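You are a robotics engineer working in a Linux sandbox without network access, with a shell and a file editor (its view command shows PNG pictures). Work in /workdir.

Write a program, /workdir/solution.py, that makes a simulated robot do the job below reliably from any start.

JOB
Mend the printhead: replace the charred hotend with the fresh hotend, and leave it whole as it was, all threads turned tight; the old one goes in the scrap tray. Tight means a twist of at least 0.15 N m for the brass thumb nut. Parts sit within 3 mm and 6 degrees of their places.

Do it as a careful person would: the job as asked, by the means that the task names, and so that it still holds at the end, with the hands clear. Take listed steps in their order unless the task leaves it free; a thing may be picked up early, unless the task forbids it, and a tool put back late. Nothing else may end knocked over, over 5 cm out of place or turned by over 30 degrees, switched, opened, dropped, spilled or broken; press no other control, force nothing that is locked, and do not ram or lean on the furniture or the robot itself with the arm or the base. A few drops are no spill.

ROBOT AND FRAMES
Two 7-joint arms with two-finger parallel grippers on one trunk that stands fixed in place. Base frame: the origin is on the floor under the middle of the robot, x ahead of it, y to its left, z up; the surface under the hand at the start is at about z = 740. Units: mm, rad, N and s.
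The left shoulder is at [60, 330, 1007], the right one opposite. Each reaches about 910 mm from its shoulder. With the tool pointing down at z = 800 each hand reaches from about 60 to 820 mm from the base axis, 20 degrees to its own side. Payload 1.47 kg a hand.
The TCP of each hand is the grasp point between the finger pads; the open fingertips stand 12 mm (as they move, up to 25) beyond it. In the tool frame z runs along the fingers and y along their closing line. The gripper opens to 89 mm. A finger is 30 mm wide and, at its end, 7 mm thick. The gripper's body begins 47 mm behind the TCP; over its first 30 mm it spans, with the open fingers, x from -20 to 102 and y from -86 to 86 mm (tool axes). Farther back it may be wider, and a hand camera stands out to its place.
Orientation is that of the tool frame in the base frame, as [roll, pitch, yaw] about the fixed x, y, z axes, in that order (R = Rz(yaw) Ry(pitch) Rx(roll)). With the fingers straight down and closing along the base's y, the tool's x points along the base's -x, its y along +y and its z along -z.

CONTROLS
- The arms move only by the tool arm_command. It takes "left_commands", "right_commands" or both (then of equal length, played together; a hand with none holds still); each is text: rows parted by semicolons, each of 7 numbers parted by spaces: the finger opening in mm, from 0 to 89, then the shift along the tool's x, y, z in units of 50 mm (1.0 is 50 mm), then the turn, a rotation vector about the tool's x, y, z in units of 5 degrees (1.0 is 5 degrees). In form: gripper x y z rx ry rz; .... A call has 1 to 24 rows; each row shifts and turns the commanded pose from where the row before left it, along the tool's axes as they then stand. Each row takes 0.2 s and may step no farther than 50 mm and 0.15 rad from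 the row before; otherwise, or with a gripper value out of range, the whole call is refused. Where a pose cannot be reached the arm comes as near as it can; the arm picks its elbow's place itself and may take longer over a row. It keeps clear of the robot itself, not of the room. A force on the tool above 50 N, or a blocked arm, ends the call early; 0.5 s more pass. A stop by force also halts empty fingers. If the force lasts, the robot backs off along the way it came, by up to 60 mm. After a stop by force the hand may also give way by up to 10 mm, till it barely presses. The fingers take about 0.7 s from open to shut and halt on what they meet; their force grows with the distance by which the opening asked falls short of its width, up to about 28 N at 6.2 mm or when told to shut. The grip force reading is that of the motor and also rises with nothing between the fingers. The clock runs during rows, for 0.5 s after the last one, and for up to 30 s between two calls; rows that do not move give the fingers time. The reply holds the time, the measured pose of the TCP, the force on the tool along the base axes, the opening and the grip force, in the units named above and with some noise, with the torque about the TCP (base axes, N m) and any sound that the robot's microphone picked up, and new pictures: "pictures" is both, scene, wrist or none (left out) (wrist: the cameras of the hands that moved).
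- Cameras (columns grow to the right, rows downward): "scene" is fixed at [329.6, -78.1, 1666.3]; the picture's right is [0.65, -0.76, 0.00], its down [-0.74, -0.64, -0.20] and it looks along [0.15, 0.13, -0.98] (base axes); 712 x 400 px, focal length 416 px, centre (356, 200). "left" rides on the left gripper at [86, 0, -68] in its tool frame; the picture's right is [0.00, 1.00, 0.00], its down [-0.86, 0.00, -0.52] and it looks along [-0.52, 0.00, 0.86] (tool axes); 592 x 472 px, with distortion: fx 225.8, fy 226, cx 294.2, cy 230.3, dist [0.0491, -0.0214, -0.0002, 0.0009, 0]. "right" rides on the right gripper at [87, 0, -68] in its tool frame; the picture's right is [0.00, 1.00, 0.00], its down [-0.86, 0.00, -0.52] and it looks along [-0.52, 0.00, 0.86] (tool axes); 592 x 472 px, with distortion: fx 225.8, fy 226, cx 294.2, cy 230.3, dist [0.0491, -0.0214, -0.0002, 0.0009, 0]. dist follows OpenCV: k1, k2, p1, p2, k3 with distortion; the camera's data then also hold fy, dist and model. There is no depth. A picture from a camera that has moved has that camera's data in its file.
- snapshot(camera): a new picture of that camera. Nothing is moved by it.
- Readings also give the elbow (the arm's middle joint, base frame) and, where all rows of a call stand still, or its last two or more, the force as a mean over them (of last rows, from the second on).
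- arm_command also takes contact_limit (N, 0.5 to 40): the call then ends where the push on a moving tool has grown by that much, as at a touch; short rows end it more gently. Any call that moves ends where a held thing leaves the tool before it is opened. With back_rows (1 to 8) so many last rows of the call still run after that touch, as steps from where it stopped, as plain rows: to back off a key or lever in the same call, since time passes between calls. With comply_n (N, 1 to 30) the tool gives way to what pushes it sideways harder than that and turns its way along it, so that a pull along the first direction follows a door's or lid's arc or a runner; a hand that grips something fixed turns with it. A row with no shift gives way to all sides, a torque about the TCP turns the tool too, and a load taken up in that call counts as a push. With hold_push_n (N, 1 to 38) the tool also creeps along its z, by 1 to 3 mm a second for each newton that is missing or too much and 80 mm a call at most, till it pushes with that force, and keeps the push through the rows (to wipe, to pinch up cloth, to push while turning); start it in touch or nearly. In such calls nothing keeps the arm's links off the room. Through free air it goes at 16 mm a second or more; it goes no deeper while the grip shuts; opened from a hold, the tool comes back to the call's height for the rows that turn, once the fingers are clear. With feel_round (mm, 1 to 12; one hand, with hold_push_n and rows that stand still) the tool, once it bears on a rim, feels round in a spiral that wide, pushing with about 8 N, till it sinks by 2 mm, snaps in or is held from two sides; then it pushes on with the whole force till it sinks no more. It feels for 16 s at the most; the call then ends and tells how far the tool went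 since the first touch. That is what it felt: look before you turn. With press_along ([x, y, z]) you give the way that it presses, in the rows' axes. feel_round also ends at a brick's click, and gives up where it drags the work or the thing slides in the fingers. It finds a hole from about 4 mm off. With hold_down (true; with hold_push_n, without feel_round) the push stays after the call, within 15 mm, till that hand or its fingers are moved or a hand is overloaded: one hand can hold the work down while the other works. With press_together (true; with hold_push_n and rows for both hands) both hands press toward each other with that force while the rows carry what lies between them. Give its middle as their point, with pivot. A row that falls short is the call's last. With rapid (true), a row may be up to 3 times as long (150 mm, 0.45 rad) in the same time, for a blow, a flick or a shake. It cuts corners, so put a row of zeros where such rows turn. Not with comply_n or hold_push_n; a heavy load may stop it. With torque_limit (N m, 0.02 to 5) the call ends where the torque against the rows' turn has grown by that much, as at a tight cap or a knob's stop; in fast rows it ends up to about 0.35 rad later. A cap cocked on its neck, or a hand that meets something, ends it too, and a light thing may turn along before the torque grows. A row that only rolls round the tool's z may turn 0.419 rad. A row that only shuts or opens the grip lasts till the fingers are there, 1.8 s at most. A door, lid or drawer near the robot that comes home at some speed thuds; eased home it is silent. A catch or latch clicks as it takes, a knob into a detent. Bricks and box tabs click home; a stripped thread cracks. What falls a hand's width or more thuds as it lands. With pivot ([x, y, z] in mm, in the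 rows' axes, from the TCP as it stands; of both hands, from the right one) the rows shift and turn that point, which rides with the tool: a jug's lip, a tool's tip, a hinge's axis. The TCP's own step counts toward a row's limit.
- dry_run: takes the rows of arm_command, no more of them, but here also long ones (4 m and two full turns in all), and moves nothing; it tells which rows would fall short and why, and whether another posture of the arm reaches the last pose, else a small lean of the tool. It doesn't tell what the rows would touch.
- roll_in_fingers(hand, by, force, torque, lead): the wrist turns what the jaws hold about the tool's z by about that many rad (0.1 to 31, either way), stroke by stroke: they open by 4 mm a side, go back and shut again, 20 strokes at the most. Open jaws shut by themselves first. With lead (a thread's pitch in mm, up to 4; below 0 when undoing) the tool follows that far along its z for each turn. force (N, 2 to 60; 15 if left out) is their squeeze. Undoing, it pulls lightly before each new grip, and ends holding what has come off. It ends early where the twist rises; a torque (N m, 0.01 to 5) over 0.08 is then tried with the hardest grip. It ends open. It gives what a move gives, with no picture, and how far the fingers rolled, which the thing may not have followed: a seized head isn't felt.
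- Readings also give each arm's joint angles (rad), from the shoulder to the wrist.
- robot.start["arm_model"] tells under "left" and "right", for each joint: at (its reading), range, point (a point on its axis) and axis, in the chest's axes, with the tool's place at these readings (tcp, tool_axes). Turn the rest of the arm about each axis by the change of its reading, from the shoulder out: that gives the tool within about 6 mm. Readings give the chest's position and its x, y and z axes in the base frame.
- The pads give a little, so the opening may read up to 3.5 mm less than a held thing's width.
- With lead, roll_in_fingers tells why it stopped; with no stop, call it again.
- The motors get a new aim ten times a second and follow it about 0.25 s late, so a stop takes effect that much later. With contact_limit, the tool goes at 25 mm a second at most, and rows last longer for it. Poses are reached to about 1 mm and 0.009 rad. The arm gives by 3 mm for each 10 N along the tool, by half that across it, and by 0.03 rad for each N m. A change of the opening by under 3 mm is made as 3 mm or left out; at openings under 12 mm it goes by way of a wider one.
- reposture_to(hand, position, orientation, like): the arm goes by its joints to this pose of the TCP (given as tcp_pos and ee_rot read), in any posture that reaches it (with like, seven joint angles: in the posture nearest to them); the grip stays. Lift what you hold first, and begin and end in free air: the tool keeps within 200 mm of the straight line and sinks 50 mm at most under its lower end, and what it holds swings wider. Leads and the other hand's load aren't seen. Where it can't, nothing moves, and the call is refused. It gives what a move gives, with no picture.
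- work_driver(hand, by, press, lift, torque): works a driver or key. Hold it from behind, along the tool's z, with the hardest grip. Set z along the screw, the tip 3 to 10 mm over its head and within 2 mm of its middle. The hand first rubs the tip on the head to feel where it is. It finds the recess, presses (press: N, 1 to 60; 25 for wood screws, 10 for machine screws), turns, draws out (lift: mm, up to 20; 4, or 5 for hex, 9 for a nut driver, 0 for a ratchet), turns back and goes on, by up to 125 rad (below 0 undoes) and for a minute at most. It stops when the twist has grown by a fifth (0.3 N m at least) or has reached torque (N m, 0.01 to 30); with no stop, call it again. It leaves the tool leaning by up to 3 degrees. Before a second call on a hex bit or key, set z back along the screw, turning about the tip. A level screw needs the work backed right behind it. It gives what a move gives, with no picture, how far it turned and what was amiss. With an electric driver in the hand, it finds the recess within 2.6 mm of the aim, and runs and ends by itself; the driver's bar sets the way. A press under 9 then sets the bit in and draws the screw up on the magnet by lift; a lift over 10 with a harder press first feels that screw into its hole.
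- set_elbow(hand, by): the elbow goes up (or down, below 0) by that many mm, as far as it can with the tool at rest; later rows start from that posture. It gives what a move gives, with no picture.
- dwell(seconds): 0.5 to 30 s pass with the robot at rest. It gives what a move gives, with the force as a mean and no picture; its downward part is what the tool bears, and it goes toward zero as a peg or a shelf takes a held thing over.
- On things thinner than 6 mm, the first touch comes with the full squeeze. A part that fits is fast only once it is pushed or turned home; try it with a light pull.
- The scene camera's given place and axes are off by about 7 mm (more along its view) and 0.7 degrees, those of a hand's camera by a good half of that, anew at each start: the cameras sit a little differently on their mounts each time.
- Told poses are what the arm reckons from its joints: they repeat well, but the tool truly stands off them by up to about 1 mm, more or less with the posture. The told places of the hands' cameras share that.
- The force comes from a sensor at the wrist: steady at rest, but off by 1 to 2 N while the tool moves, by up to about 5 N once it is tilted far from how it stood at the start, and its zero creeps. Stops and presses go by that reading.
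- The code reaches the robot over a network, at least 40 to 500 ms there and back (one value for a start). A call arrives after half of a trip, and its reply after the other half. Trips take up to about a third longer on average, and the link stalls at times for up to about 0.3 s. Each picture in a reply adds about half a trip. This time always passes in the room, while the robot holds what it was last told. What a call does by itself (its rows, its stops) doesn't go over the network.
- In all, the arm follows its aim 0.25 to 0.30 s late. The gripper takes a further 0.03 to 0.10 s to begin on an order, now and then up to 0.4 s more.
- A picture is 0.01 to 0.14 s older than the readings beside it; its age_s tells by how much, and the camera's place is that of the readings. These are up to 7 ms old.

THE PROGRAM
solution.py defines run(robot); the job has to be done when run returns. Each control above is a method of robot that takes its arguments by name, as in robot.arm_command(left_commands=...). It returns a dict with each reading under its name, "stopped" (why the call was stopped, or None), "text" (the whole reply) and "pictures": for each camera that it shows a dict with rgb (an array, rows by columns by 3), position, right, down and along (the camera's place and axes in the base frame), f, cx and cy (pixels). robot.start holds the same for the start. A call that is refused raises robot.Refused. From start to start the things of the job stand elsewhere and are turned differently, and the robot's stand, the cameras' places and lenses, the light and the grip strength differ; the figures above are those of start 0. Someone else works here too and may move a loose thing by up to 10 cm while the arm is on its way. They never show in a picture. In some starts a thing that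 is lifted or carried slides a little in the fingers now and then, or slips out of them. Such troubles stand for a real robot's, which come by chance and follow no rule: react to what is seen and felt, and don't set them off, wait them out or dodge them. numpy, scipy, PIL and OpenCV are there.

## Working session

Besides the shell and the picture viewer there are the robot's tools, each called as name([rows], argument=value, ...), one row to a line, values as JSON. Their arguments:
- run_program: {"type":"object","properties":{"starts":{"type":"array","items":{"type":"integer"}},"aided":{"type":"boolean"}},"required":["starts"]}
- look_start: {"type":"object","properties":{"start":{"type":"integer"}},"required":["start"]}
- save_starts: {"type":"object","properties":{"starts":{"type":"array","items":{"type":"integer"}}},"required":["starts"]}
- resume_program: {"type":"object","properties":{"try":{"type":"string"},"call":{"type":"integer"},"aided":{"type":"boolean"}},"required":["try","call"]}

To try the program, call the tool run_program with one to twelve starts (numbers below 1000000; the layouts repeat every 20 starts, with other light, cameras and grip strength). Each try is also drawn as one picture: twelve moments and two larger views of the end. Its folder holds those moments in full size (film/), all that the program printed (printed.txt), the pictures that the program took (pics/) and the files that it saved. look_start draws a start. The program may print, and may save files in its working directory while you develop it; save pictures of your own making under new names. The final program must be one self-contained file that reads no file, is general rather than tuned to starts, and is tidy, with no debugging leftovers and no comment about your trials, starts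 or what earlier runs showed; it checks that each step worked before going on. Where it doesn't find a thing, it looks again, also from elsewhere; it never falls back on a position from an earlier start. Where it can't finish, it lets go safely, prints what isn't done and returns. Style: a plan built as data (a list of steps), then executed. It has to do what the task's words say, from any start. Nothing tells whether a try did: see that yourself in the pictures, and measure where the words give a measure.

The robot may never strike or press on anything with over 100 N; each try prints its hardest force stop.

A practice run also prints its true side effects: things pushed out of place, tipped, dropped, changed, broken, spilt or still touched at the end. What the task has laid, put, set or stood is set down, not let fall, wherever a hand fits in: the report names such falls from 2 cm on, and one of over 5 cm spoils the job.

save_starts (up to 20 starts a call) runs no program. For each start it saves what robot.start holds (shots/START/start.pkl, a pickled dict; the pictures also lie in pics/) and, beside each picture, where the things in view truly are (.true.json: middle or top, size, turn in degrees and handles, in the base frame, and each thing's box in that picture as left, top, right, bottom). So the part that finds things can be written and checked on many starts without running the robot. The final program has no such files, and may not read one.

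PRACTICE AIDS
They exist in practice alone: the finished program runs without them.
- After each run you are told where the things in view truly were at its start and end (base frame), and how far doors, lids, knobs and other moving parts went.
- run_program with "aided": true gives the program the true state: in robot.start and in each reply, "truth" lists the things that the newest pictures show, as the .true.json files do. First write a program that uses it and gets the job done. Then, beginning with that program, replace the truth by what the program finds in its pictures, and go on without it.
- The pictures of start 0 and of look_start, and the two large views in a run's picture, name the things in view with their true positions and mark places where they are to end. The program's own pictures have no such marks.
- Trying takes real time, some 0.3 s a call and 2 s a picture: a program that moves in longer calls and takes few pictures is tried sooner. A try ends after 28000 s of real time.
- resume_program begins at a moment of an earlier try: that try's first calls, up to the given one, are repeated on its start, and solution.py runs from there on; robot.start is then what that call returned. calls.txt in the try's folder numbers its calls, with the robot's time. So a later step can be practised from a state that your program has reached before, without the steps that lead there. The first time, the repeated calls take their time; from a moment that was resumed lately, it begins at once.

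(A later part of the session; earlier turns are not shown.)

```bash
cd /workdir/dev; cat parts/p0_model* parts/p3_hand*
```

```text
# ---------------------------------------------------------------------------
# Shapes (mm).  Carriage frame: origin on the board under the clamp's middle,
# x from the nozzle toward the motor, z up.  Part frames: origin in the part's
# middle, x along its main axis (of a hotend: from the nozzle to the collet).
# ---------------------------------------------------------------------------

BOARD_HEIGHT = 749.0                 # first guess; felt by touch before any part is gripped
BOARD_HALF, BOARD_THICKNESS = np.array([140.0, 390.0]), 9.0
FRAME_HALF = np.array([74.0, 56.0])
STUD_Y, STUD_TOP = 27.0, 54.0
SEAT_X, SEAT_Z = -24.0, 27.0         # middle of the seated hotend; the clamp's underside is at the same height
CLAMP_LENGTH, CLAMP_WIDTH, CLAMP_HEIGHT, CLAMP_HOLE = 69.0, 15.0, 14.0, 3.0
NUT_WIDTH, NUT_HEIGHT, NUT_HOLE = 25.0, 14.0, 2.7
NUT_SEAT = SEAT_Z + CLAMP_HEIGHT
NUT_TOP = NUT_SEAT + NUT_HEIGHT
PITCH, THREAD_LENGTH = 1.0, 6.0
SINK_RADIUS, HEATER_RADIUS = 11.0, 8.0
FINS = -10.4 + 3.1 * np.arange(9)
TRAY_SIZE, TRAY_FLOOR, TRAY_RIM = np.array([130.0, 110.0]), 4.0, 25.0

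MOTOR_SCREWS = np.array([[x, y, 37.1] for x in (27.5, 58.5) for y in (-15.5, 15.5)])
WHEEL_BOLTS = np.array([[-52.2, y, 21.7] for y in (-35.0, 35.0)])
NUT_TOPS = np.array([[0.0, y, NUT_TOP] for y in (-STUD_Y, STUD_Y)])

FIXTURES = [                         # middle x, middle y, half length, half width, top
    (0.0, 0.0, *BOARD_HALF, 0.0),
    (0.0, 0.0, *FRAME_HALF, 11.0),
    (42.5, 0.0, 21.5, 21.5, 38.0),   # motor
    (14.0, 0.0, 7.0, 3.0, 30.0),     # feed tube
    (0.0, 0.0, 7.5, 34.5, 21.0),     # hotend block, in its notch
    (-28.0, 0.0, 3.0, 16.0, 16.0),   # hotend rest, in its notch
    *[(x, sign * y, *rest) for sign in (-1, 1) for x, y, *rest in (
        (0.0, 23.0, 7.5, 11.5, SEAT_Z), (-28.0, 13.5, 3.0, 2.5, 25.0), (0.0, STUD_Y, 2.5, 2.5, STUD_TOP),
        (-52.2, 35.0, 9.0, 9.0, 17.0), (-52.2, 35.0, 4.5, 4.5, 22.0))],
]


Edge = namedtuple("Edge", "inside outside channel weight normal", defaults=[None])
LIGHT, BLUE, RED = np.ones(3) / 3, np.array([-1.0, 0.0, 1.0]), np.array([1.0, 0.0, 0.0])


class Shape:
    """A solid's surface as points with outward area vectors, and the edges that pictures show of it.

    An edge is eight pairs of points that straddle it, and the colour channel that falls across it (None: any
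    change).  The edges of a `turned` shape are given for a camera on its +z side.
    """

    def __init__(self, inside, half, edges=(), turned=False):
        self.edges, self.turned = edges, turned
        grid = np.stack(np.meshgrid(*[np.arange(-h - 1.75, h + 2.0, 0.5) for h in half], indexing="ij"), -1)
        solid = ndimage.gaussian_filter(inside(*np.moveaxis(grid, -1, 0)).astype(float), 0.7)
        areas = -0.25 * np.stack(np.gradient(solid), -1).reshape(-1, 3)
        sizes = np.linalg.norm(areas, axis=1)
        grid, areas, sizes = grid.reshape(-1, 3)[sizes > 1e-3], areas[sizes > 1e-3], sizes[sizes > 1e-3]
        facing = np.argmax(np.c_[areas, -areas], axis=1)
        cells = np.unique(np.c_[np.round(grid / 3.5), facing], axis=0, return_inverse=True)[1].ravel()
        total = np.bincount(cells, sizes)
        self.points = np.stack([np.bincount(cells, sizes * column) / total for column in grid.T], -1)[total > 1.0]
        self.areas = np.stack([np.bincount(cells, column) for column in areas.T], -1)[total > 1.0]


def arc(x, radius, first=-55.0, last=55.0):
    """Points round the x axis, by their angle from +z."""
    angles = np.radians(np.linspace(first, last, 8))
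    return np.stack([np.full(8, x), radius * np.sin(angles), radius * np.cos(angles)], -1)


def line(first, last, y, z=0.0):
    """Points along x."""
    return np.stack([np.linspace(first, last, 8), np.full(8, y), np.full(8, z)], -1)


def nut_shape():
    def inside(x, y, z):
        return (np.abs(x) < NUT_HEIGHT / 2) & (np.hypot(y, z) < NUT_WIDTH / 2)

    edges = [Edge(line(-5, 5, sign * 11.7), line(-5, 5, sign * 13.3), None, 0.5) for sign in (-1, 1)]
    for sign in (-1, 1):
        for first in (0.0, 180.0):
            hole, lip, rim, beyond = (arc(sign * NUT_HEIGHT / 2, radius, first, first + 157.5) for radius in (1.9, 4.0, 10.8, 13.3))
            normal = np.array([sign, 0.0, 0.0])
            edges += [Edge(lip, hole, RED, 1.0, normal), Edge(rim, beyond, None, 1.5, normal), Edge(lip, rim, None, -1.5, normal)]
    return Shape(inside, (7, 13, 13), edges, turned=True)


def clamp_shape():
    def inside(x, y, z):
        eyes = np.hypot(np.abs(x) - STUD_Y, y) < CLAMP_WIDTH / 2
        bar = (np.abs(x) < 21.0) & (np.abs(y) < 6.5) & ((np.abs(x) > 12.0) | (z > -0.5))
        return (eyes | bar) & (np.abs(z) < CLAMP_HEIGHT / 2)

    edges = []
    for sign in (-1, 1):
        z, normal = sign * CLAMP_HEIGHT / 2, np.array([0.0, 0.0, sign])
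        for end in (-1, 1):
            hole, lip = (arc(z, radius, 0.0, 315.0)[:, ::-1] + [end * STUD_Y, 0, 0] for radius in (2.1, 4.0))
            rim, beyond = (arc(z, radius, -100.0, 100.0)[:, ::-1] * [end, 1, 1] + [end * STUD_Y, 0, 0] for radius in (6.7, 8.3))
            edges += [Edge(lip, hole, RED, 2.0, normal), Edge(rim, beyond, None, 1.0, normal)]
        edges.append(Edge(line(-18, 18, sign * 5.7, 7.0), line(-18, 18, sign * 7.3, 7.0), None, 1.0, np.array([0.0, 0.0, 1.0])))
        edges.append(Edge(line(-10, 10, sign * 6.5, 0.5), line(-10, 10, sign * 6.5, -1.5), RED, 1.5, np.array([0.0, sign, 0.0])))
    return Shape(inside, (35, 8, 7), edges)


def hotend_shape(fresh):
    def inside(x, y, z):
        ends, radii = [-35, -28.5, -14, -11, 17, 27, 31, 35], [0, 3, HEATER_RADIUS, 2.5, SINK_RADIUS, 6, 8, 4.3, 0]
        return np.hypot(y, z) < np.take(radii, np.searchsorted(ends, x))

    edges = [Edge(arc(x, SINK_RADIUS), arc(x + shift, SINK_RADIUS), LIGHT, 0.5) for x in FINS[:-1] for shift in (-1.55, 1.55)]
    edges += [Edge(arc(31.0, 5.5, -80, 80), arc(33.2, 4.3, -80, 80), LIGHT, 3.0), Edge(arc(30.2, 8.0), arc(33.2, 4.3), LIGHT, 2.0)]
    outline = [(-26, -16, HEATER_RADIUS, BLUE if fresh else None, 2.0), (-10.4, 14.4, SINK_RADIUS, None, 2.5),
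               (21.8, 26.2, 6.0, None, 1.0), (27.6, 30.4, 8.0, None, 1.0), (32, 34.5, 4.3, None, 0.7)]
    edges += [Edge(line(first, last, sign * (radius - 0.6)), line(first, last, sign * (radius + 0.6)), channel, weight)
              for first, last, radius, channel, weight in outline for sign in (-1, 1)]
    if fresh:
        edges += [Edge(arc(-26.0, 8.0), arc(-29.0, 8.0), BLUE, 2.0),
                  Edge(arc(-15.2, 8.0, -30, 30), arc(-10.4, SINK_RADIUS, -30, 30), BLUE, 1.0)]
    return Shape(inside, (35, 11, 11), edges, turned=True)


BLOCK = np.mgrid[-7.5:8:3, -34.5:35:3, 12:28:3].reshape(3, -1).T   # the orange block that bears the studs
# ---------------------------------------------------------------------------
# Moving a hand
# ---------------------------------------------------------------------------

UP = np.array([0.0, 0.0, 1.0])
OPEN = 89.0
WRIST_LIMIT = 2.85                   # how far the last joint is used, either way
FAST_ROLL = 0.415                    # per row
ARM_REACH = 712.0                    # level distance from the shoulder, with the fingers down


class Trouble(Exception):
    """Something went otherwise than the step needs."""


def tool_axes(yaw, lean=0.0):
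    """Fingers down and the camera looking along the level direction `yaw`; a lean lifts the camera's side."""
    return turn_z(yaw) @ np.diag([-1.0, 1.0, -1.0]) @ Rot.from_euler("y", lean).as_matrix()


def finger_reach(opening):
    """How far the fingertips stand beyond the TCP."""
    return float(np.interp(opening, [0, 15, 25, 40, 60, 89], [23.5, 24.6, 24.6, 23.5, 20.5, 12.0]))


class Hand:
    """One arm with its gripper and camera.  Every move starts from the measured pose."""

    def __init__(self, robot, side, parts):
        self.robot, self.side, self.parts = robot, side, parts
        self.sign = 1.0 if side == "left" else -1.0
        self.shoulder = np.array([60.0, self.sign * 330.0])
        self.partner = None          # the other hand
        self.jaws = OPEN             # opening asked
        self.load = None             # the part in the fingers
        self.hold = None             # its pose in the tool frame
        self.mount = np.zeros(6)     # correction of the camera's told place
        self.carriage = None         # the carriage's frame as this hand sees it
        self.yaw, self.wrist = 0.0, robot.start[f"{side}_joint angles"][6]
        self.read(robot.start)
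        self.camera = self.tool.local(robot.start["pictures"][side]["position"])

    def read(self, reply):
        def reading(name):
            return np.array(reply[f"{self.side}_{name}"], float)

        self.position, self.opening = reading("tcp_pos"), float(reading("opening"))
        self.tool = Frame(self.position, Rot.from_euler("xyz", reading("ee_rot")).as_matrix())
        self.twist = reading("ft_torque")[2]
        wrist = reading("joint angles")[6]
        expected = self.yaw + self.sign * (wrist - self.wrist)
        self.yaw, self.wrist = expected + wrap(self.tool.yaw + np.pi - expected), wrist

    def held_pose(self):
        return self.tool.outer(self.hold)

    def check_load(self):
        if self.load and self.opening < 6.0:
            part, self.load = self.load, None
            part.leave(self.held_pose(), known=False)
            raise Trouble(f"the {part.name} slipped out of the fingers")

    def look(self):
        """A picture at rest, its place reckoned from the tool's, so that seeing and moving agree."""
        reply = self.robot.arm_command(**{f"{self.side}_commands": self.row()}, pictures="wrist")
        self.read(reply)
        self.check_load()
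        return View(dict(reply["pictures"][self.side], position=self.tool.place(self.camera)), self.mount)

    def reaches(self, point):
        return np.linalg.norm(point[:2] - self.shoulder) < ARM_REACH

    def within_reach(self, point):
        """The place nearest to `point` that the hand reaches with ease."""
        way = point[:2] - self.shoulder
        return at_height(self.shoulder + way * min(1.0, (ARM_REACH - 12.0) / np.linalg.norm(way)), point[2])

    def yaw_range(self):
        """The least and the greatest yaw that the wrist allows about here."""
        middle = self.yaw - self.sign * self.wrist
        return middle - WRIST_LIMIT, middle + WRIST_LIMIT

    def facing(self, yaw, period=2 * np.pi):
        """The yaw like `yaw`, give or take whole periods, that suits the wrist best."""
        low, high = self.yaw_range()
        middle = (low + high) / 2
        return float(np.clip(middle + wrap(yaw - middle, period), low, high))

    def row(self, shift=(0.0, 0.0, 0.0), turn=(0.0, 0.0, 0.0)):
        return " ".join(f"{value:.5f}" for value in (self.jaws, *np.divide(shift, 50.0), *np.degrees(turn) / 5.0))

    def roll_rows(self, yaw_change, step=FAST_ROLL):
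        count = int(np.ceil(abs(yaw_change) / step))
        return [self.row(turn=(0.0, 0.0, -yaw_change / count)) for _ in range(count)]

    def shift_rows(self, shift, step):
        count = max(1, int(np.ceil(np.linalg.norm(shift) / step)))
        return [self.row(shift @ self.tool.axes / count)] * count

    def play(self, rows, **guards):
        """Play rows; True if one of the guards ended them."""
        for first in range(0, len(rows), 24):
            reply = self.robot.arm_command(**{f"{self.side}_commands": "; ".join(rows[first:first + 24])}, **guards)
            self.read(reply)
            stopped = reply["stopped"] or ""
            self.check_load()
            if "out of reach" in reply["text"]:
                raise Trouble(f"a pose is out of the {self.side} arm's reach")
            if stopped and (not guards or "passed its limit" in stopped):
                raise Trouble(f"the {self.side} hand was stopped: {stopped}")
            if stopped:
                return True
        return False

    def move(self, target, yaw=None, lean=0.0, step=40.0):
        """Turn to `yaw`, then go straight to `target`."""
        yaw = self.yaw if yaw is None else yaw
        rows, axes = [], self.tool.axes
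        if abs(yaw - self.yaw) > 0.25 and axes[2, 2] < -0.99:
            rows, axes = self.roll_rows(yaw - self.yaw), axes @ turn_z(self.yaw - yaw)
        shift = np.asarray(target, float) - self.position
        turn = Rot.from_matrix(axes.T @ tool_axes(yaw, lean)).as_rotvec()
        count = int(np.ceil(max(np.linalg.norm(shift) / step, np.linalg.norm(turn) / 0.14, 1.0)))
        for _ in range(count):
            rows.append(self.row(shift @ axes / count, turn / count))
            axes = axes @ Rot.from_rotvec(turn / count).as_matrix()
        self.play(rows)

    def line_up(self, target, yaw):
        """Come onto `target` from just above.  Half of each miss is corrected: the rest is scatter."""
        self.move(target + 7.5 * UP, yaw, step=25.0)
        for height in (5.0, 2.5, 0.0):
            self.move(at_height((target + self.position) / 2, target[2] + height), (yaw + self.yaw) / 2)

    def rise(self, z, step=20.0, **guards):
        """Go straight up to the height z; True if one of the guards ended that."""
        return z > self.position[2] + 1.0 and self.play(self.shift_rows(UP * (z - self.position[2]), step), **guards)

    def feel_down(self, z, step=2.0):
        """Go straight down to the height z; True if something is touched on the way."""
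        return self.play(self.shift_rows(UP * (z - self.position[2]), step), contact_limit=3.0)

    def set_jaws(self, opening):
        self.jaws = opening
        self.play([self.row()])
```

```bash
cd /workdir/dev; cat parts/p4_parts* parts/p5_handling*
```

```text
# ---------------------------------------------------------------------------
# The parts
# ---------------------------------------------------------------------------

# `middle` lies between the pads and `depth` over the fingertips.  Only a `usual` grip serves to fit the part.
Grip = namedtuple("Grip", "middle yaw width depth cost usual")
JAW_ROOM = 11.0                      # the jaws open by so much more than the part's width
LEVEL = 0.2                          # a tilt below this can't be told from none
AXIS_UP = Rot.from_euler("y", -np.pi / 2).as_matrix()
ROUND_ABOUT = [np.zeros(3), np.zeros(3), *ring(0.0, 0.9, 4), *ring(0.0, 1.8, 4)]


class Part:
    """What is known of one part.  The subclasses tell how it looks, is gripped and goes into its seat."""

    def __init__(self, name, shape, seat, home, fitted=True):
        self.name, self.shape = name, shape
        self.seat = seat             # its pose in the carriage frame
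        self.home = home             # about where it is laid on the board
        self.fitted = fitted
        self.pose = None             # its pose while it lies loose, if that is known
        self.place = None            # where it was last seen or left
        self.refused = []            # grips that have failed where it lies

    def whereabouts(self, carriage):
        return carriage.outer(self.seat) if self.fitted else self.pose

    def leave(self, pose, known=True):
        self.pose, self.place, self.fitted, self.refused = pose if known else None, pose.origin, False, []

    def seen_at(self, pose, carriage):
        if self.place is None or np.linalg.norm(pose.origin - self.place) > 8.0:
            self.refused = []
        self.pose = self.settled(pose, carriage.origin[2]) or pose
        self.place = self.pose.origin

    def settled(self, pose, board):
        """The exact pose, if the part seems to lie on the board the right way up; else None."""
        if abs(pose.origin[2] - board - self.rest_height) > 3.0 or self.tilt(pose) > LEVEL:
            return None
        return Frame(at_height(pose.origin, board + self.rest_height), self.levelled(pose))

    def levelled(self, pose):
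        return turn_z(pose.yaw)

    def resting_yaw(self, hand):
        """The hand's yaw for laying the part down as it sits in its seat."""
        return hand.facing(hand.yaw + hand.carriage.yaw + self.seat.yaw - hand.held_pose().yaw, self.period)

    def grips_across(self, pose, stations):
        """Grips square to the main axis, from (place on the axis, width, depth, cost)."""
        return [Grip(pose.place([x, 0.0, 0.0]), pose.yaw + turn, width, depth - less, cost + 0.5 * less, False)
                for x, width, depth, cost in stations for turn in (0.0, np.pi) for less in (0.0, depth - 2.0)]


class Nut(Part):
    looks, least_rating = [("brass", -99.0, 99.0)], 1.1
    rest_height, footprint, period = NUT_HEIGHT / 2, (56.0, 42.0), np.pi / 2
    standoff, entry, offsets = THREAD_LENGTH, STUD_TOP - NUT_SEAT - THREAD_LENGTH + 1.0, ROUND_ABOUT

    def __init__(self, name, y):
        super().__init__(name, nut_shape(), Frame([0.0, y, NUT_SEAT + NUT_HEIGHT / 2], AXIS_UP), (0.0, 3.1 * y))
        self.top = np.array([0.0, y, NUT_TOP])
        self.backed = 0.0            # how far it stands off its seat along the thread

    def seen_at(self, pose, carriage):
        super().seen_at(pose, carriage)
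        offset = carriage.local(pose.origin) - self.seat.origin
        if np.linalg.norm(offset[:2]) < 2.5 and -2.0 < offset[2] < THREAD_LENGTH + 2.0 and self.tilt(pose) < LEVEL:
            self.fitted, self.backed = True, offset[2]

    def tilt(self, pose):
        return np.arccos(min(abs(pose.axes[2, 0]), 1.0))

    def levelled(self, pose):
        return AXIS_UP

    def resting_yaw(self, hand):
        return hand.facing(hand.carriage.yaw + np.pi / 2, np.pi)

    def grips(self, pose):
        level = self.tilt(pose) < LEVEL
        turns = np.arange(12) * np.pi / 12 if level else pose.yaw + np.array([0.0, -0.2, 0.2])
        ways = [(yaw, NUT_WIDTH, 0.0 if level else 4.0 * abs(yaw - pose.yaw)) for yaw in turns]
        if self.tilt(pose) > 1.2:
            ways.append((pose.yaw + np.pi / 2, NUT_HEIGHT, 2.5))
        depths = (3.6, 0.0, -2.5) if self.tilt(pose) < 0.6 else (6.5, 3.6, 1.5)
        return [Grip(pose.origin + turn_z(yaw) @ [offset, 0.0, 0.0], yaw + turn, width, depth,
                     cost + 0.15 * abs(offset) + 0.4 * (depths[0] - depth), level and offset == 0 and depth == depths[0])
                for yaw, width, cost in ways for turn in (0.0, np.pi) for offset in (0, -6, 6, -11, 11) for depth in depths]

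    def in_hand(self, view, pose):
        hole, score = find_spot(view, pose.origin + NUT_HEIGHT / 2 * UP, NUT_HOLE, 3.0, 6.0, redness)
        return Frame(hole - NUT_HEIGHT / 2 * UP) if score > 0.5 else None

    def misalignment(self, held, seat):
        return 0.0


class Clamp(Part):
    looks, least_rating = [("orange", -99.0, 99.0)], 1.1
    rest_height, footprint, period = CLAMP_HEIGHT / 2, (38.0, 108.0), np.pi
    standoff, entry, offsets = 0.0, STUD_TOP - SEAT_Z + 1.0, ROUND_ABOUT

    def __init__(self, name):
        super().__init__(name, clamp_shape(), Frame([0.0, 0.0, SEAT_Z + CLAMP_HEIGHT / 2], np.pi / 2), (-97.0, 0.0))
        self.top = np.array([0.0, 0.0, NUT_SEAT])

    def tilt(self, pose):
        return np.arccos(np.clip(pose.axes[2, 2], -1.0, 1.0))

    def grips(self, pose):
        """Across the bar or by its ends; if it lies on its side, from where a lean brings its top up."""
        slope = abs(pose.axes[2, 0])
        stations = [(x, CLAMP_WIDTH, 4.5, 2.0 + 0.03 * abs(x)) for x in (0, -14, 14, -26, 26, -38, 38)]
        return self.grips_across(pose, stations) + [
            Grip(pose.origin, pose.yaw + side * np.pi / 2, CLAMP_LENGTH, 2.3 + CLAMP_LENGTH / 2 * slope,
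                 4.0 * max(-side * pose.axes[2, 1], 0.0), True) for side in (-1, 1) if slope < 0.12]

    def in_hand(self, view, pose):
        found = [find_spot(view, Frame(pose.origin, pose.yaw).place([x, 0.0, CLAMP_HEIGHT / 2]), CLAMP_HOLE, 2.0, 5.0, redness)
                 for x in (-STUD_Y, STUD_Y)]
        (first, _), (second, _) = found
        if min(score for _, score in found) < 0.6 or abs(np.linalg.norm(second - first) - 2 * STUD_Y) > 3.0:
            return None
        return Frame((first + second - CLAMP_HEIGHT * UP) / 2, np.arctan2(*(second - first)[1::-1]))

    def misalignment(self, held, seat):
        return wrap(seat.yaw - held.yaw, np.pi)


class Hotend(Part):
    least_rating = 0.9
    rest_height, footprint, period = SINK_RADIUS, (104.0, 56.0), 2 * np.pi
    standoff, entry = 0.0, 7.0
    offsets = [np.array([x, 0.0, 0.0]) for x in (0.0, 0.0, 0.7, -0.7, 1.4, -1.4, 2.2, -2.2)]

    def __init__(self, name, fresh):
        super().__init__(name, hotend_shape(fresh), Frame([SEAT_X, 0.0, SEAT_Z]), (-70.0, -130.0 if fresh else 110.0), not fresh)
        fins = ("fins", -11.5, 17.5)
        self.looks = [("blue", -29.0, -13.5), fins] if fresh else [fins, ("burnt", -36.0, -21.0)]
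        self.top = np.array([0.0, 0.0, SEAT_Z + SINK_RADIUS])

    def tilt(self, pose):
        return np.arcsin(min(abs(pose.axes[2, 0]), 1.0))

    def grips(self, pose):
        sink, heater = 2 * SINK_RADIUS, 2 * HEATER_RADIUS
        stations = [(3, sink, 7.0, 2.0), (-10, sink, 7.0, 2.3), (16, sink, 7.0, 2.3), (-20, sink, 7.0, 2.8), (26, sink, 7.0, 2.8),
                    (-29, heater, 6.0, 2.5), (-37, heater, 6.0, 3.0), (38, heater, 6.0, 4.0)]
        return self.grips_across(pose, stations) + [
            Grip(pose.place([x, 0.0, 0.0]), pose.yaw + np.pi, heater, 6.6, cost, True)
            for x, cost in ((-28.0, 0.0), (-33.0, 0.7)) if self.tilt(pose) < LEVEL]

    def in_hand(self, view, pose):
        """The best edges among shifts along and across the axis and turns, then among ever finer ones."""
        best, spans = np.zeros(3), np.array([4.5, 3.0, 0.1])
        for count in (19, 5, 5, 5):
            trials = best + spans * (np.mgrid[:count, :count, :count].reshape(3, -1).T * 2 / (count - 1) - 1)
            origins = Frame(pose.origin, pose.yaw).place(trials * [1.0, 1.0, 0.0])
            ratings = sharpness([view], self.shape, origins, Rot.from_euler("z", pose.yaw + trials[:, 2:]).as_matrix())
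            best, spans = trials[np.argmax(ratings)], spans * 2 / (count - 1)
        note("in hand", best, float(ratings.max()))  #DEV
        return Frame(origins[np.argmax(ratings)], pose.yaw + best[2]) if ratings.max() > 0.3 else None

    def misalignment(self, held, seat):
        return wrap(seat.yaw - held.yaw)


def others(hand, part):
    """The other parts whose poses are known, with these poses."""
    known = [(other, other.whereabouts(hand.carriage)) for other in hand.parts if other is not part]
    return [(other, pose) for other, pose in known if pose]


def twins_of(hand, part):
    """For each look, the points of everything else that has it."""
    twins = {"orange": hand.carriage.place(BLOCK)}
    for other, pose in others(hand, part):
        look = "fins" if isinstance(other, Hotend) else other.looks[0][0]
        twins[look] = np.r_[twins.get(look, np.zeros((0, 3))), pose.place(other.shape.points)]
    return twins


class Relief:
    """The height of everything known on the bench but one part, widened by a margin."""

    HALF = np.array([300, 560])

    def __init__(self, hand, part, margin):
        self.carriage = hand.carriage
        x, y = np.meshgrid(*[np.arange(-half, half + 1) for half in self.HALF], indexing="ij")
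        top = np.full(x.shape, -BOARD_THICKNESS)
        for middle_x, middle_y, length, width, height in FIXTURES:
            top[(np.abs(x - middle_x) <= length) & (np.abs(y - middle_y) <= width) & (top < height)] = height
        loose = np.full(x.shape, -BOARD_THICKNESS)
        for other, pose in others(hand, part):
            points = pose.place(other.shape.points)
            np.maximum.at(loose, self.index(points), points[:, 2] - self.carriage.origin[2])
        self.top = ndimage.maximum_filter(np.maximum(top, ndimage.grey_closing(loose, 5)), 2 * margin + 1)

    def index(self, points):
        cells = np.clip(np.round(self.carriage.local(points)[..., :2]) + self.HALF, 0, 2 * self.HALF)
        return tuple(np.moveaxis(cells.astype(int), -1, 0))

    def clearance(self, points):
        """How far the lowest of the points stands over what is under it."""
        return float(np.min(points[..., 2] - self.top[self.index(points)]) - self.carriage.origin[2])
# ---------------------------------------------------------------------------
# Looking for, taking, carrying and laying down a part
# ---------------------------------------------------------------------------

CLEAR = 92.0                         # TCP over the board at which the fingers pass over everything
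TIPPING_LEAN = np.radians(58.0)      # a part that is laid down leaning by this settles on its next face


def hover(hand, point, yaw, height, beyond=20.0):
    """Go over `point`, with the fingers `beyond` it and so out of the camera's way."""
    board = hand.carriage.origin[2]
    hand.rise(board + CLEAR)
    hand.move(hand.within_reach(at_height(point, board + height) + turn_z(yaw) @ [beyond, 0.0, 0.0]), yaw)


def view_from(hand, point, yaw, height, beyond=20.0):
    hover(hand, point, yaw, height, beyond)
    return hand.look()


def look_round(hand, point, height):
    """Four pictures of `point`, each from another side."""
    hand.jaws = OPEN
    hover(hand, point, hand.yaw, height, 25.0)
    yaws = np.mean(hand.yaw_range()) + np.radians([-135.0, -45.0, 45.0, 135.0])
    return [view_from(hand, point, yaw, height, 25.0) for yaw in (yaws if hand.wrist * hand.sign < 0 else yaws[::-1])]


def behind(hand):
    """The yaw at which the camera is over the motor and looks at the studs."""
    return hand.facing(hand.carriage.yaw + np.pi)


def update_carriage(hand, view):
    """The carriage has some play in its frame: take its place from the view if that shows it."""
    fit = fit_carriage([view], hand.carriage, hand.mount)
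    note("carriage", fit and hand.carriage.local(fit[0].origin), fit and np.degrees(fit[0].yaw))  #DEV
    if fit:
        hand.carriage = fit[0]


def look_at_carriage(hand):
    hand.jaws = OPEN
    update_carriage(hand, view_from(hand, hand.carriage.origin, behind(hand), 105.0))


def sightings(hand, part, view):
    """Places on the bench where the view shows the part's colour, the nearest to its last place first."""
    patch = Patch(view, hand.carriage.place([-20.0, 0.0, 15.0]), (180, 480), 1.5, hand.carriage.yaw)
    look = part.looks[0][0]
    image = evidence(view, hand.carriage, look, twins_of(hand, part).get(look, []))
    mask = ndimage.binary_opening(view.sample(patch.points, image) > 0.1)
    places = [at_height(middle, hand.carriage.origin[2]) for middle, _, _ in blobs(patch, mask, 60, 4000)]
    near = hand.carriage.place([*part.home, 0.0]) if part.place is None else part.place
    note("sightings", [hand.carriage.local(place)[:2].round().tolist() for place in places])  #DEV
    return sorted(places, key=lambda place: np.linalg.norm(place - near))[:2]


def likely_places(hand, part):
    """Where the part may lie: where it was left, then where looks from more and more places show it."""
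    frame = hand.carriage
    if part.pose:
        yield at_height(part.place, frame.origin[2])
    first = frame.place([*part.home, 0.0]) if part.place is None else part.place
    for stand in [first] + [frame.place([x, hand.sign * y, 0.0]) for x, y in ((0, 0), (0, 220), (-90, -110), (90, 60))]:
        hand.jaws = OPEN
        for turn in (0.0, np.pi):
            yield from sightings(hand, part, view_from(hand, stand, hand.facing(frame.yaw + hand.sign * 0.3 + turn), 165.0, 0.0))
    yield from sightings(hand, part, View(hand.robot.snapshot(camera="scene")["pictures"]["scene"]))


def locate(hand, part):
    """Find a loose part's pose; returns the pictures that show it."""
    searched = []
    for place in likely_places(hand, part):
        if sum(np.linalg.norm(place - earlier) < 25.0 for earlier in searched) > 1:
            continue
        searched.append(place)
        views = look_round(hand, place, CLEAR + 4.0)
        pose, rating = fit_shape(views, hand.carriage, part.shape, part.looks, twins_of(hand, part), place)
        dev_located(hand, part, place, pose, rating)  #DEV
        if rating > part.least_rating:
            part.seen_at(pose, hand.carriage)
            return views
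    part.pose = None
    raise Trouble(f"the {part.name} is not to be seen")


def finger_points(middle, yaw, width, depth):
    """Points under and along the two fingers, from their open place to the part's sides."""
    inner, outer = width / 2 + 2.5, (width + JAW_ROOM) / 2 + 7.0
    profile = [(y, 0.0) for y in np.linspace(inner, outer, 4)] + [(outer + 2.5, 12.0), (outer + 5.0, 24.0), (outer + 12.0, 40.0)]
    local = [[x, sign * y, z - depth] for x in np.linspace(-15.0, 15.0, 11) for sign in (-1, 1) for y, z in profile]
    return Frame(middle, yaw).place(local)


def choose_grip(hand, part, pose, views):
    """The grip with the most room for the fingers, by the relief and by where the views show bare board."""
    relief, board = Relief(hand, part, 1), hand.carriage.origin[2]
    patches = [Patch(view, at_height(pose.origin, board), 90.0, 1.0) for view in views]
    bare = np.any([bare_board(patch) for patch in patches], axis=0)
    low, high = hand.yaw_range()
    rated = []
    for grip in part.grips(pose):
        yaw = hand.facing(grip.yaw)
        tried = any(np.linalg.norm(grip.middle - other.middle) < 6.0 and abs(wrap(yaw - other.yaw, np.pi)) < 0.3
                    for other in part.refused)
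        if abs(wrap(yaw - grip.yaw)) > 0.02 or not hand.reaches(grip.middle):
            continue
        points = finger_points(*grip[:4])
        cost = grip.cost + 0.2 * abs(yaw - hand.yaw) + 12.0 * tried - np.clip(1.5 * relief.clearance(points), -10.0, 3.0)
        if patches:
            tips = points[points[:, 2] < min(points[:, 2].min() + 1.0, board + TRAY_RIM)]
            off_carriage = np.any(np.abs(hand.carriage.local(tips)[:, :2]) > FRAME_HALF + 2.0, axis=1)
            covered = ~bare[tuple(np.round(patches[0].index(tips)).astype(int).T)]
            cost += 14.0 * np.sum(covered & off_carriage) / max(len(tips), 1)
        rated.append((cost, grip._replace(yaw=yaw)))
    if not rated:
        raise Trouble(f"the {part.name} lies out of reach")
    cost, grip = min(rated, key=lambda item: item[0])
    note("grip", pose.local(grip.middle), np.degrees(wrap(grip.yaw - hand.carriage.yaw)).round(), grip[2:], "cost", float(cost), "clear", relief.clearance(finger_points(*grip[:4])))  #DEV
    return grip


def grasp(hand, part, pose, grip):
    """Come down round the part and shut the fingers on it."""
    opening, board = grip.width + JAW_ROOM, hand.carriage.origin[2]
    point = grip.middle + (finger_reach(grip.width) - grip.depth) * UP
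    over = pose.place(part.shape.points)[:, 2].max() - grip.middle[2] + grip.depth
    over = max(over, -Relief(hand, part, 6).clearance(finger_points(*grip[:4]))) + 4.0
    hand.jaws = opening
    if np.linalg.norm((hand.position - point)[:2]) > 5.0 or abs(hand.yaw - grip.yaw) > 0.25:
        hover(hand, point, grip.yaw, max(CLEAR, point[2] + over + 10.0 - board), 0.0)
    hand.line_up(point + over * UP, grip.yaw)
    part.refused.append(grip)
    if hand.feel_down(point[2], step=4.0) and hand.position[2] > point[2] + max(grip.depth - 3.0, 1.0):
        raise Trouble(f"the fingers do not get round the {part.name}")
    hand.set_jaws(0.0)
    if not -5.0 < hand.opening - grip.width < 7.0:
        hand.set_jaws(opening)
        raise Trouble(f"the fingers did not get the {part.name}")
    hand.load, hand.hold = part, Frame(at_height(point, hand.position[2]), tool_axes(grip.yaw)).inner(pose)


def release(hand):
    part, hand.load = hand.load, None
    part.leave(hand.held_pose())
    hand.set_jaws(min(hand.opening + JAW_ROOM, OPEN))


def load_points(hand):
    """Points of the held part and of the fingertips, in the tool frame."""
    tips = [[x, y * (hand.opening / 2 + 7.0), finger_reach(hand.opening)] for x in (-15, 0, 15) for y in (-1, 1)]
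    return np.r_[hand.hold.place(hand.load.shape.points), tips]


def carry(hand, point, yaw):
    """Lift the held part just clear of all that is on the way, turn to `yaw` and bring the TCP over `point`."""
    local, relief, start = load_points(hand), Relief(hand, hand.load, 5), hand.position
    way = [Frame(start, tool_axes(turn)) for turn in np.linspace(hand.yaw, yaw, 40)]
    way += [Frame(place, tool_axes(yaw)) for place in np.linspace(start, at_height(point, start[2]), 80)]
    points = np.array([frame.place(local) for frame in way])
    lift = 6.0 - min(relief.clearance(points), points[..., 2].min() - hand.carriage.origin[2] - TRAY_RIM)
    if hand.rise(start[2] + lift, step=5.0, contact_limit=8.0):
        hand.play(hand.shift_rows(UP * (start[2] - hand.position[2]), 5.0), contact_limit=12.0)
        name = hand.load.name
        release(hand)
        raise Trouble(f"the {name} is stuck")
    hand.load.fitted = False
    hand.move(at_height(point, start[2] + max(lift, 0.0)), yaw, step=25.0)


def set_down(hand, spot, yaw, lean=0.0):
    """Bring the held part's middle over `spot`, lower it till it stands, and let go."""
    part, axes = hand.load, tool_axes(yaw, lean)
    point = at_height(spot - axes @ hand.hold.origin, spot[2] - (load_points(hand) @ axes.T)[:, 2].min())
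    carry(hand, point, yaw)
    if lean or hand.position[2] > point[2] + 40.0:
        hand.move(point + 30.0 * UP, yaw, lean, step=20.0)
    touched = hand.feel_down(point[2] + 5.0, step=5.0) or hand.feel_down(point[2] - 16.0)
    note("set down", touched, float(hand.position[2] - point[2]))  #DEV
    if not touched or hand.position[2] > point[2] + 12.0:
        raise Trouble(f"the {part.name} finds no place to stand")
    release(hand)
    hand.rise(hand.position[2] + 35.0)
    if lean:
        hand.move(at_height(hand.position, spot[2] + CLEAR), yaw)


def free_place(hand, wish, size):
    """A bare place on the board near `wish`, which is in the carriage frame."""
    frame = hand.carriage
    wish = frame.place([*wish, 0.0])
    for turn in (0.0, np.pi):
        view = view_from(hand, wish, hand.facing(hand.yaw + turn), 165.0, 45.0)
        spot = free_spot(view, wish, size, frame.yaw, hand.reaches)
        note("free place", spot is not None and frame.local(spot))  #DEV
        if spot is not None:
            return spot
    raise Trouble("there is no free place on the board")


def lay_out(hand, part, pose, grip, wish):
    """Move the part to a free place on the board; one that lies on a wrong face is tipped to the next."""
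    tip = part.tilt(pose) > 1.2 and grip.width > CLAMP_WIDTH
    if tip:
        wish = (-85.0, np.copysign(110.0, -hand.carriage.origin[1]))
    spot = free_place(hand, wish, np.maximum(part.footprint, 70.0 * tip))
    grasp(hand, part, pose, grip)
    if tip:
        set_down(hand, spot, behind(hand), TIPPING_LEAN)
    else:
        set_down(hand, spot, part.resting_yaw(hand))


def fetch(hand, part):
    """Have the other hand bring a part that lies beyond this one's reach."""
    helper = hand.partner
    stand_aside(hand)
    try:
        views = locate(helper, part)
        lay_out(helper, part, part.pose, choose_grip(helper, part, part.pose, views), (-100.0, part.home[1]))
    finally:
        let_go(helper)
        stand_aside(helper)


def find_grip(hand, part):
    """The part's pose, in its seat or wherever it lies, and the best grip on it."""
    if part.fitted:
        look_at_carriage(hand)
        pose = part.whereabouts(hand.carriage)
        return pose, choose_grip(hand, part, pose, [])
    views = locate(hand, part)
    if not hand.reaches(part.place) and hand.partner.reaches(part.place):
        fetch(hand, part)
        views = locate(hand, part)
    return part.pose, choose_grip(hand, part, part.pose, views)


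def let_go(hand):
    """Lay down what the hand holds, at a free place or else right below, and bring the fingers clear."""
    if hand.load and not hand.load.fitted:
        part = hand.load
        try:
            carry(hand, hand.position, hand.yaw)
            set_down(hand, free_place(hand, (-100.0, part.home[1]), part.footprint), part.resting_yaw(hand))
        except Trouble:
            if hand.load:
                hand.feel_down(hand.carriage.origin[2], step=5.0)
                release(hand)
    if hand.load or hand.jaws == 0.0 and hand.opening > 6.0:
        hand.load = None
        hand.set_jaws(min(hand.opening + JAW_ROOM, OPEN))
    hand.rise(BOARD_HEIGHT + CLEAR + 5.0)
    hand.move(hand.position)


def stand_aside(hand, _=None):
    hand.rise(BOARD_HEIGHT + 170.0, step=40.0)
    hand.move([400.0, hand.sign * 360.0, 1020.0], hand.facing(hand.sign * np.pi / 2))
```

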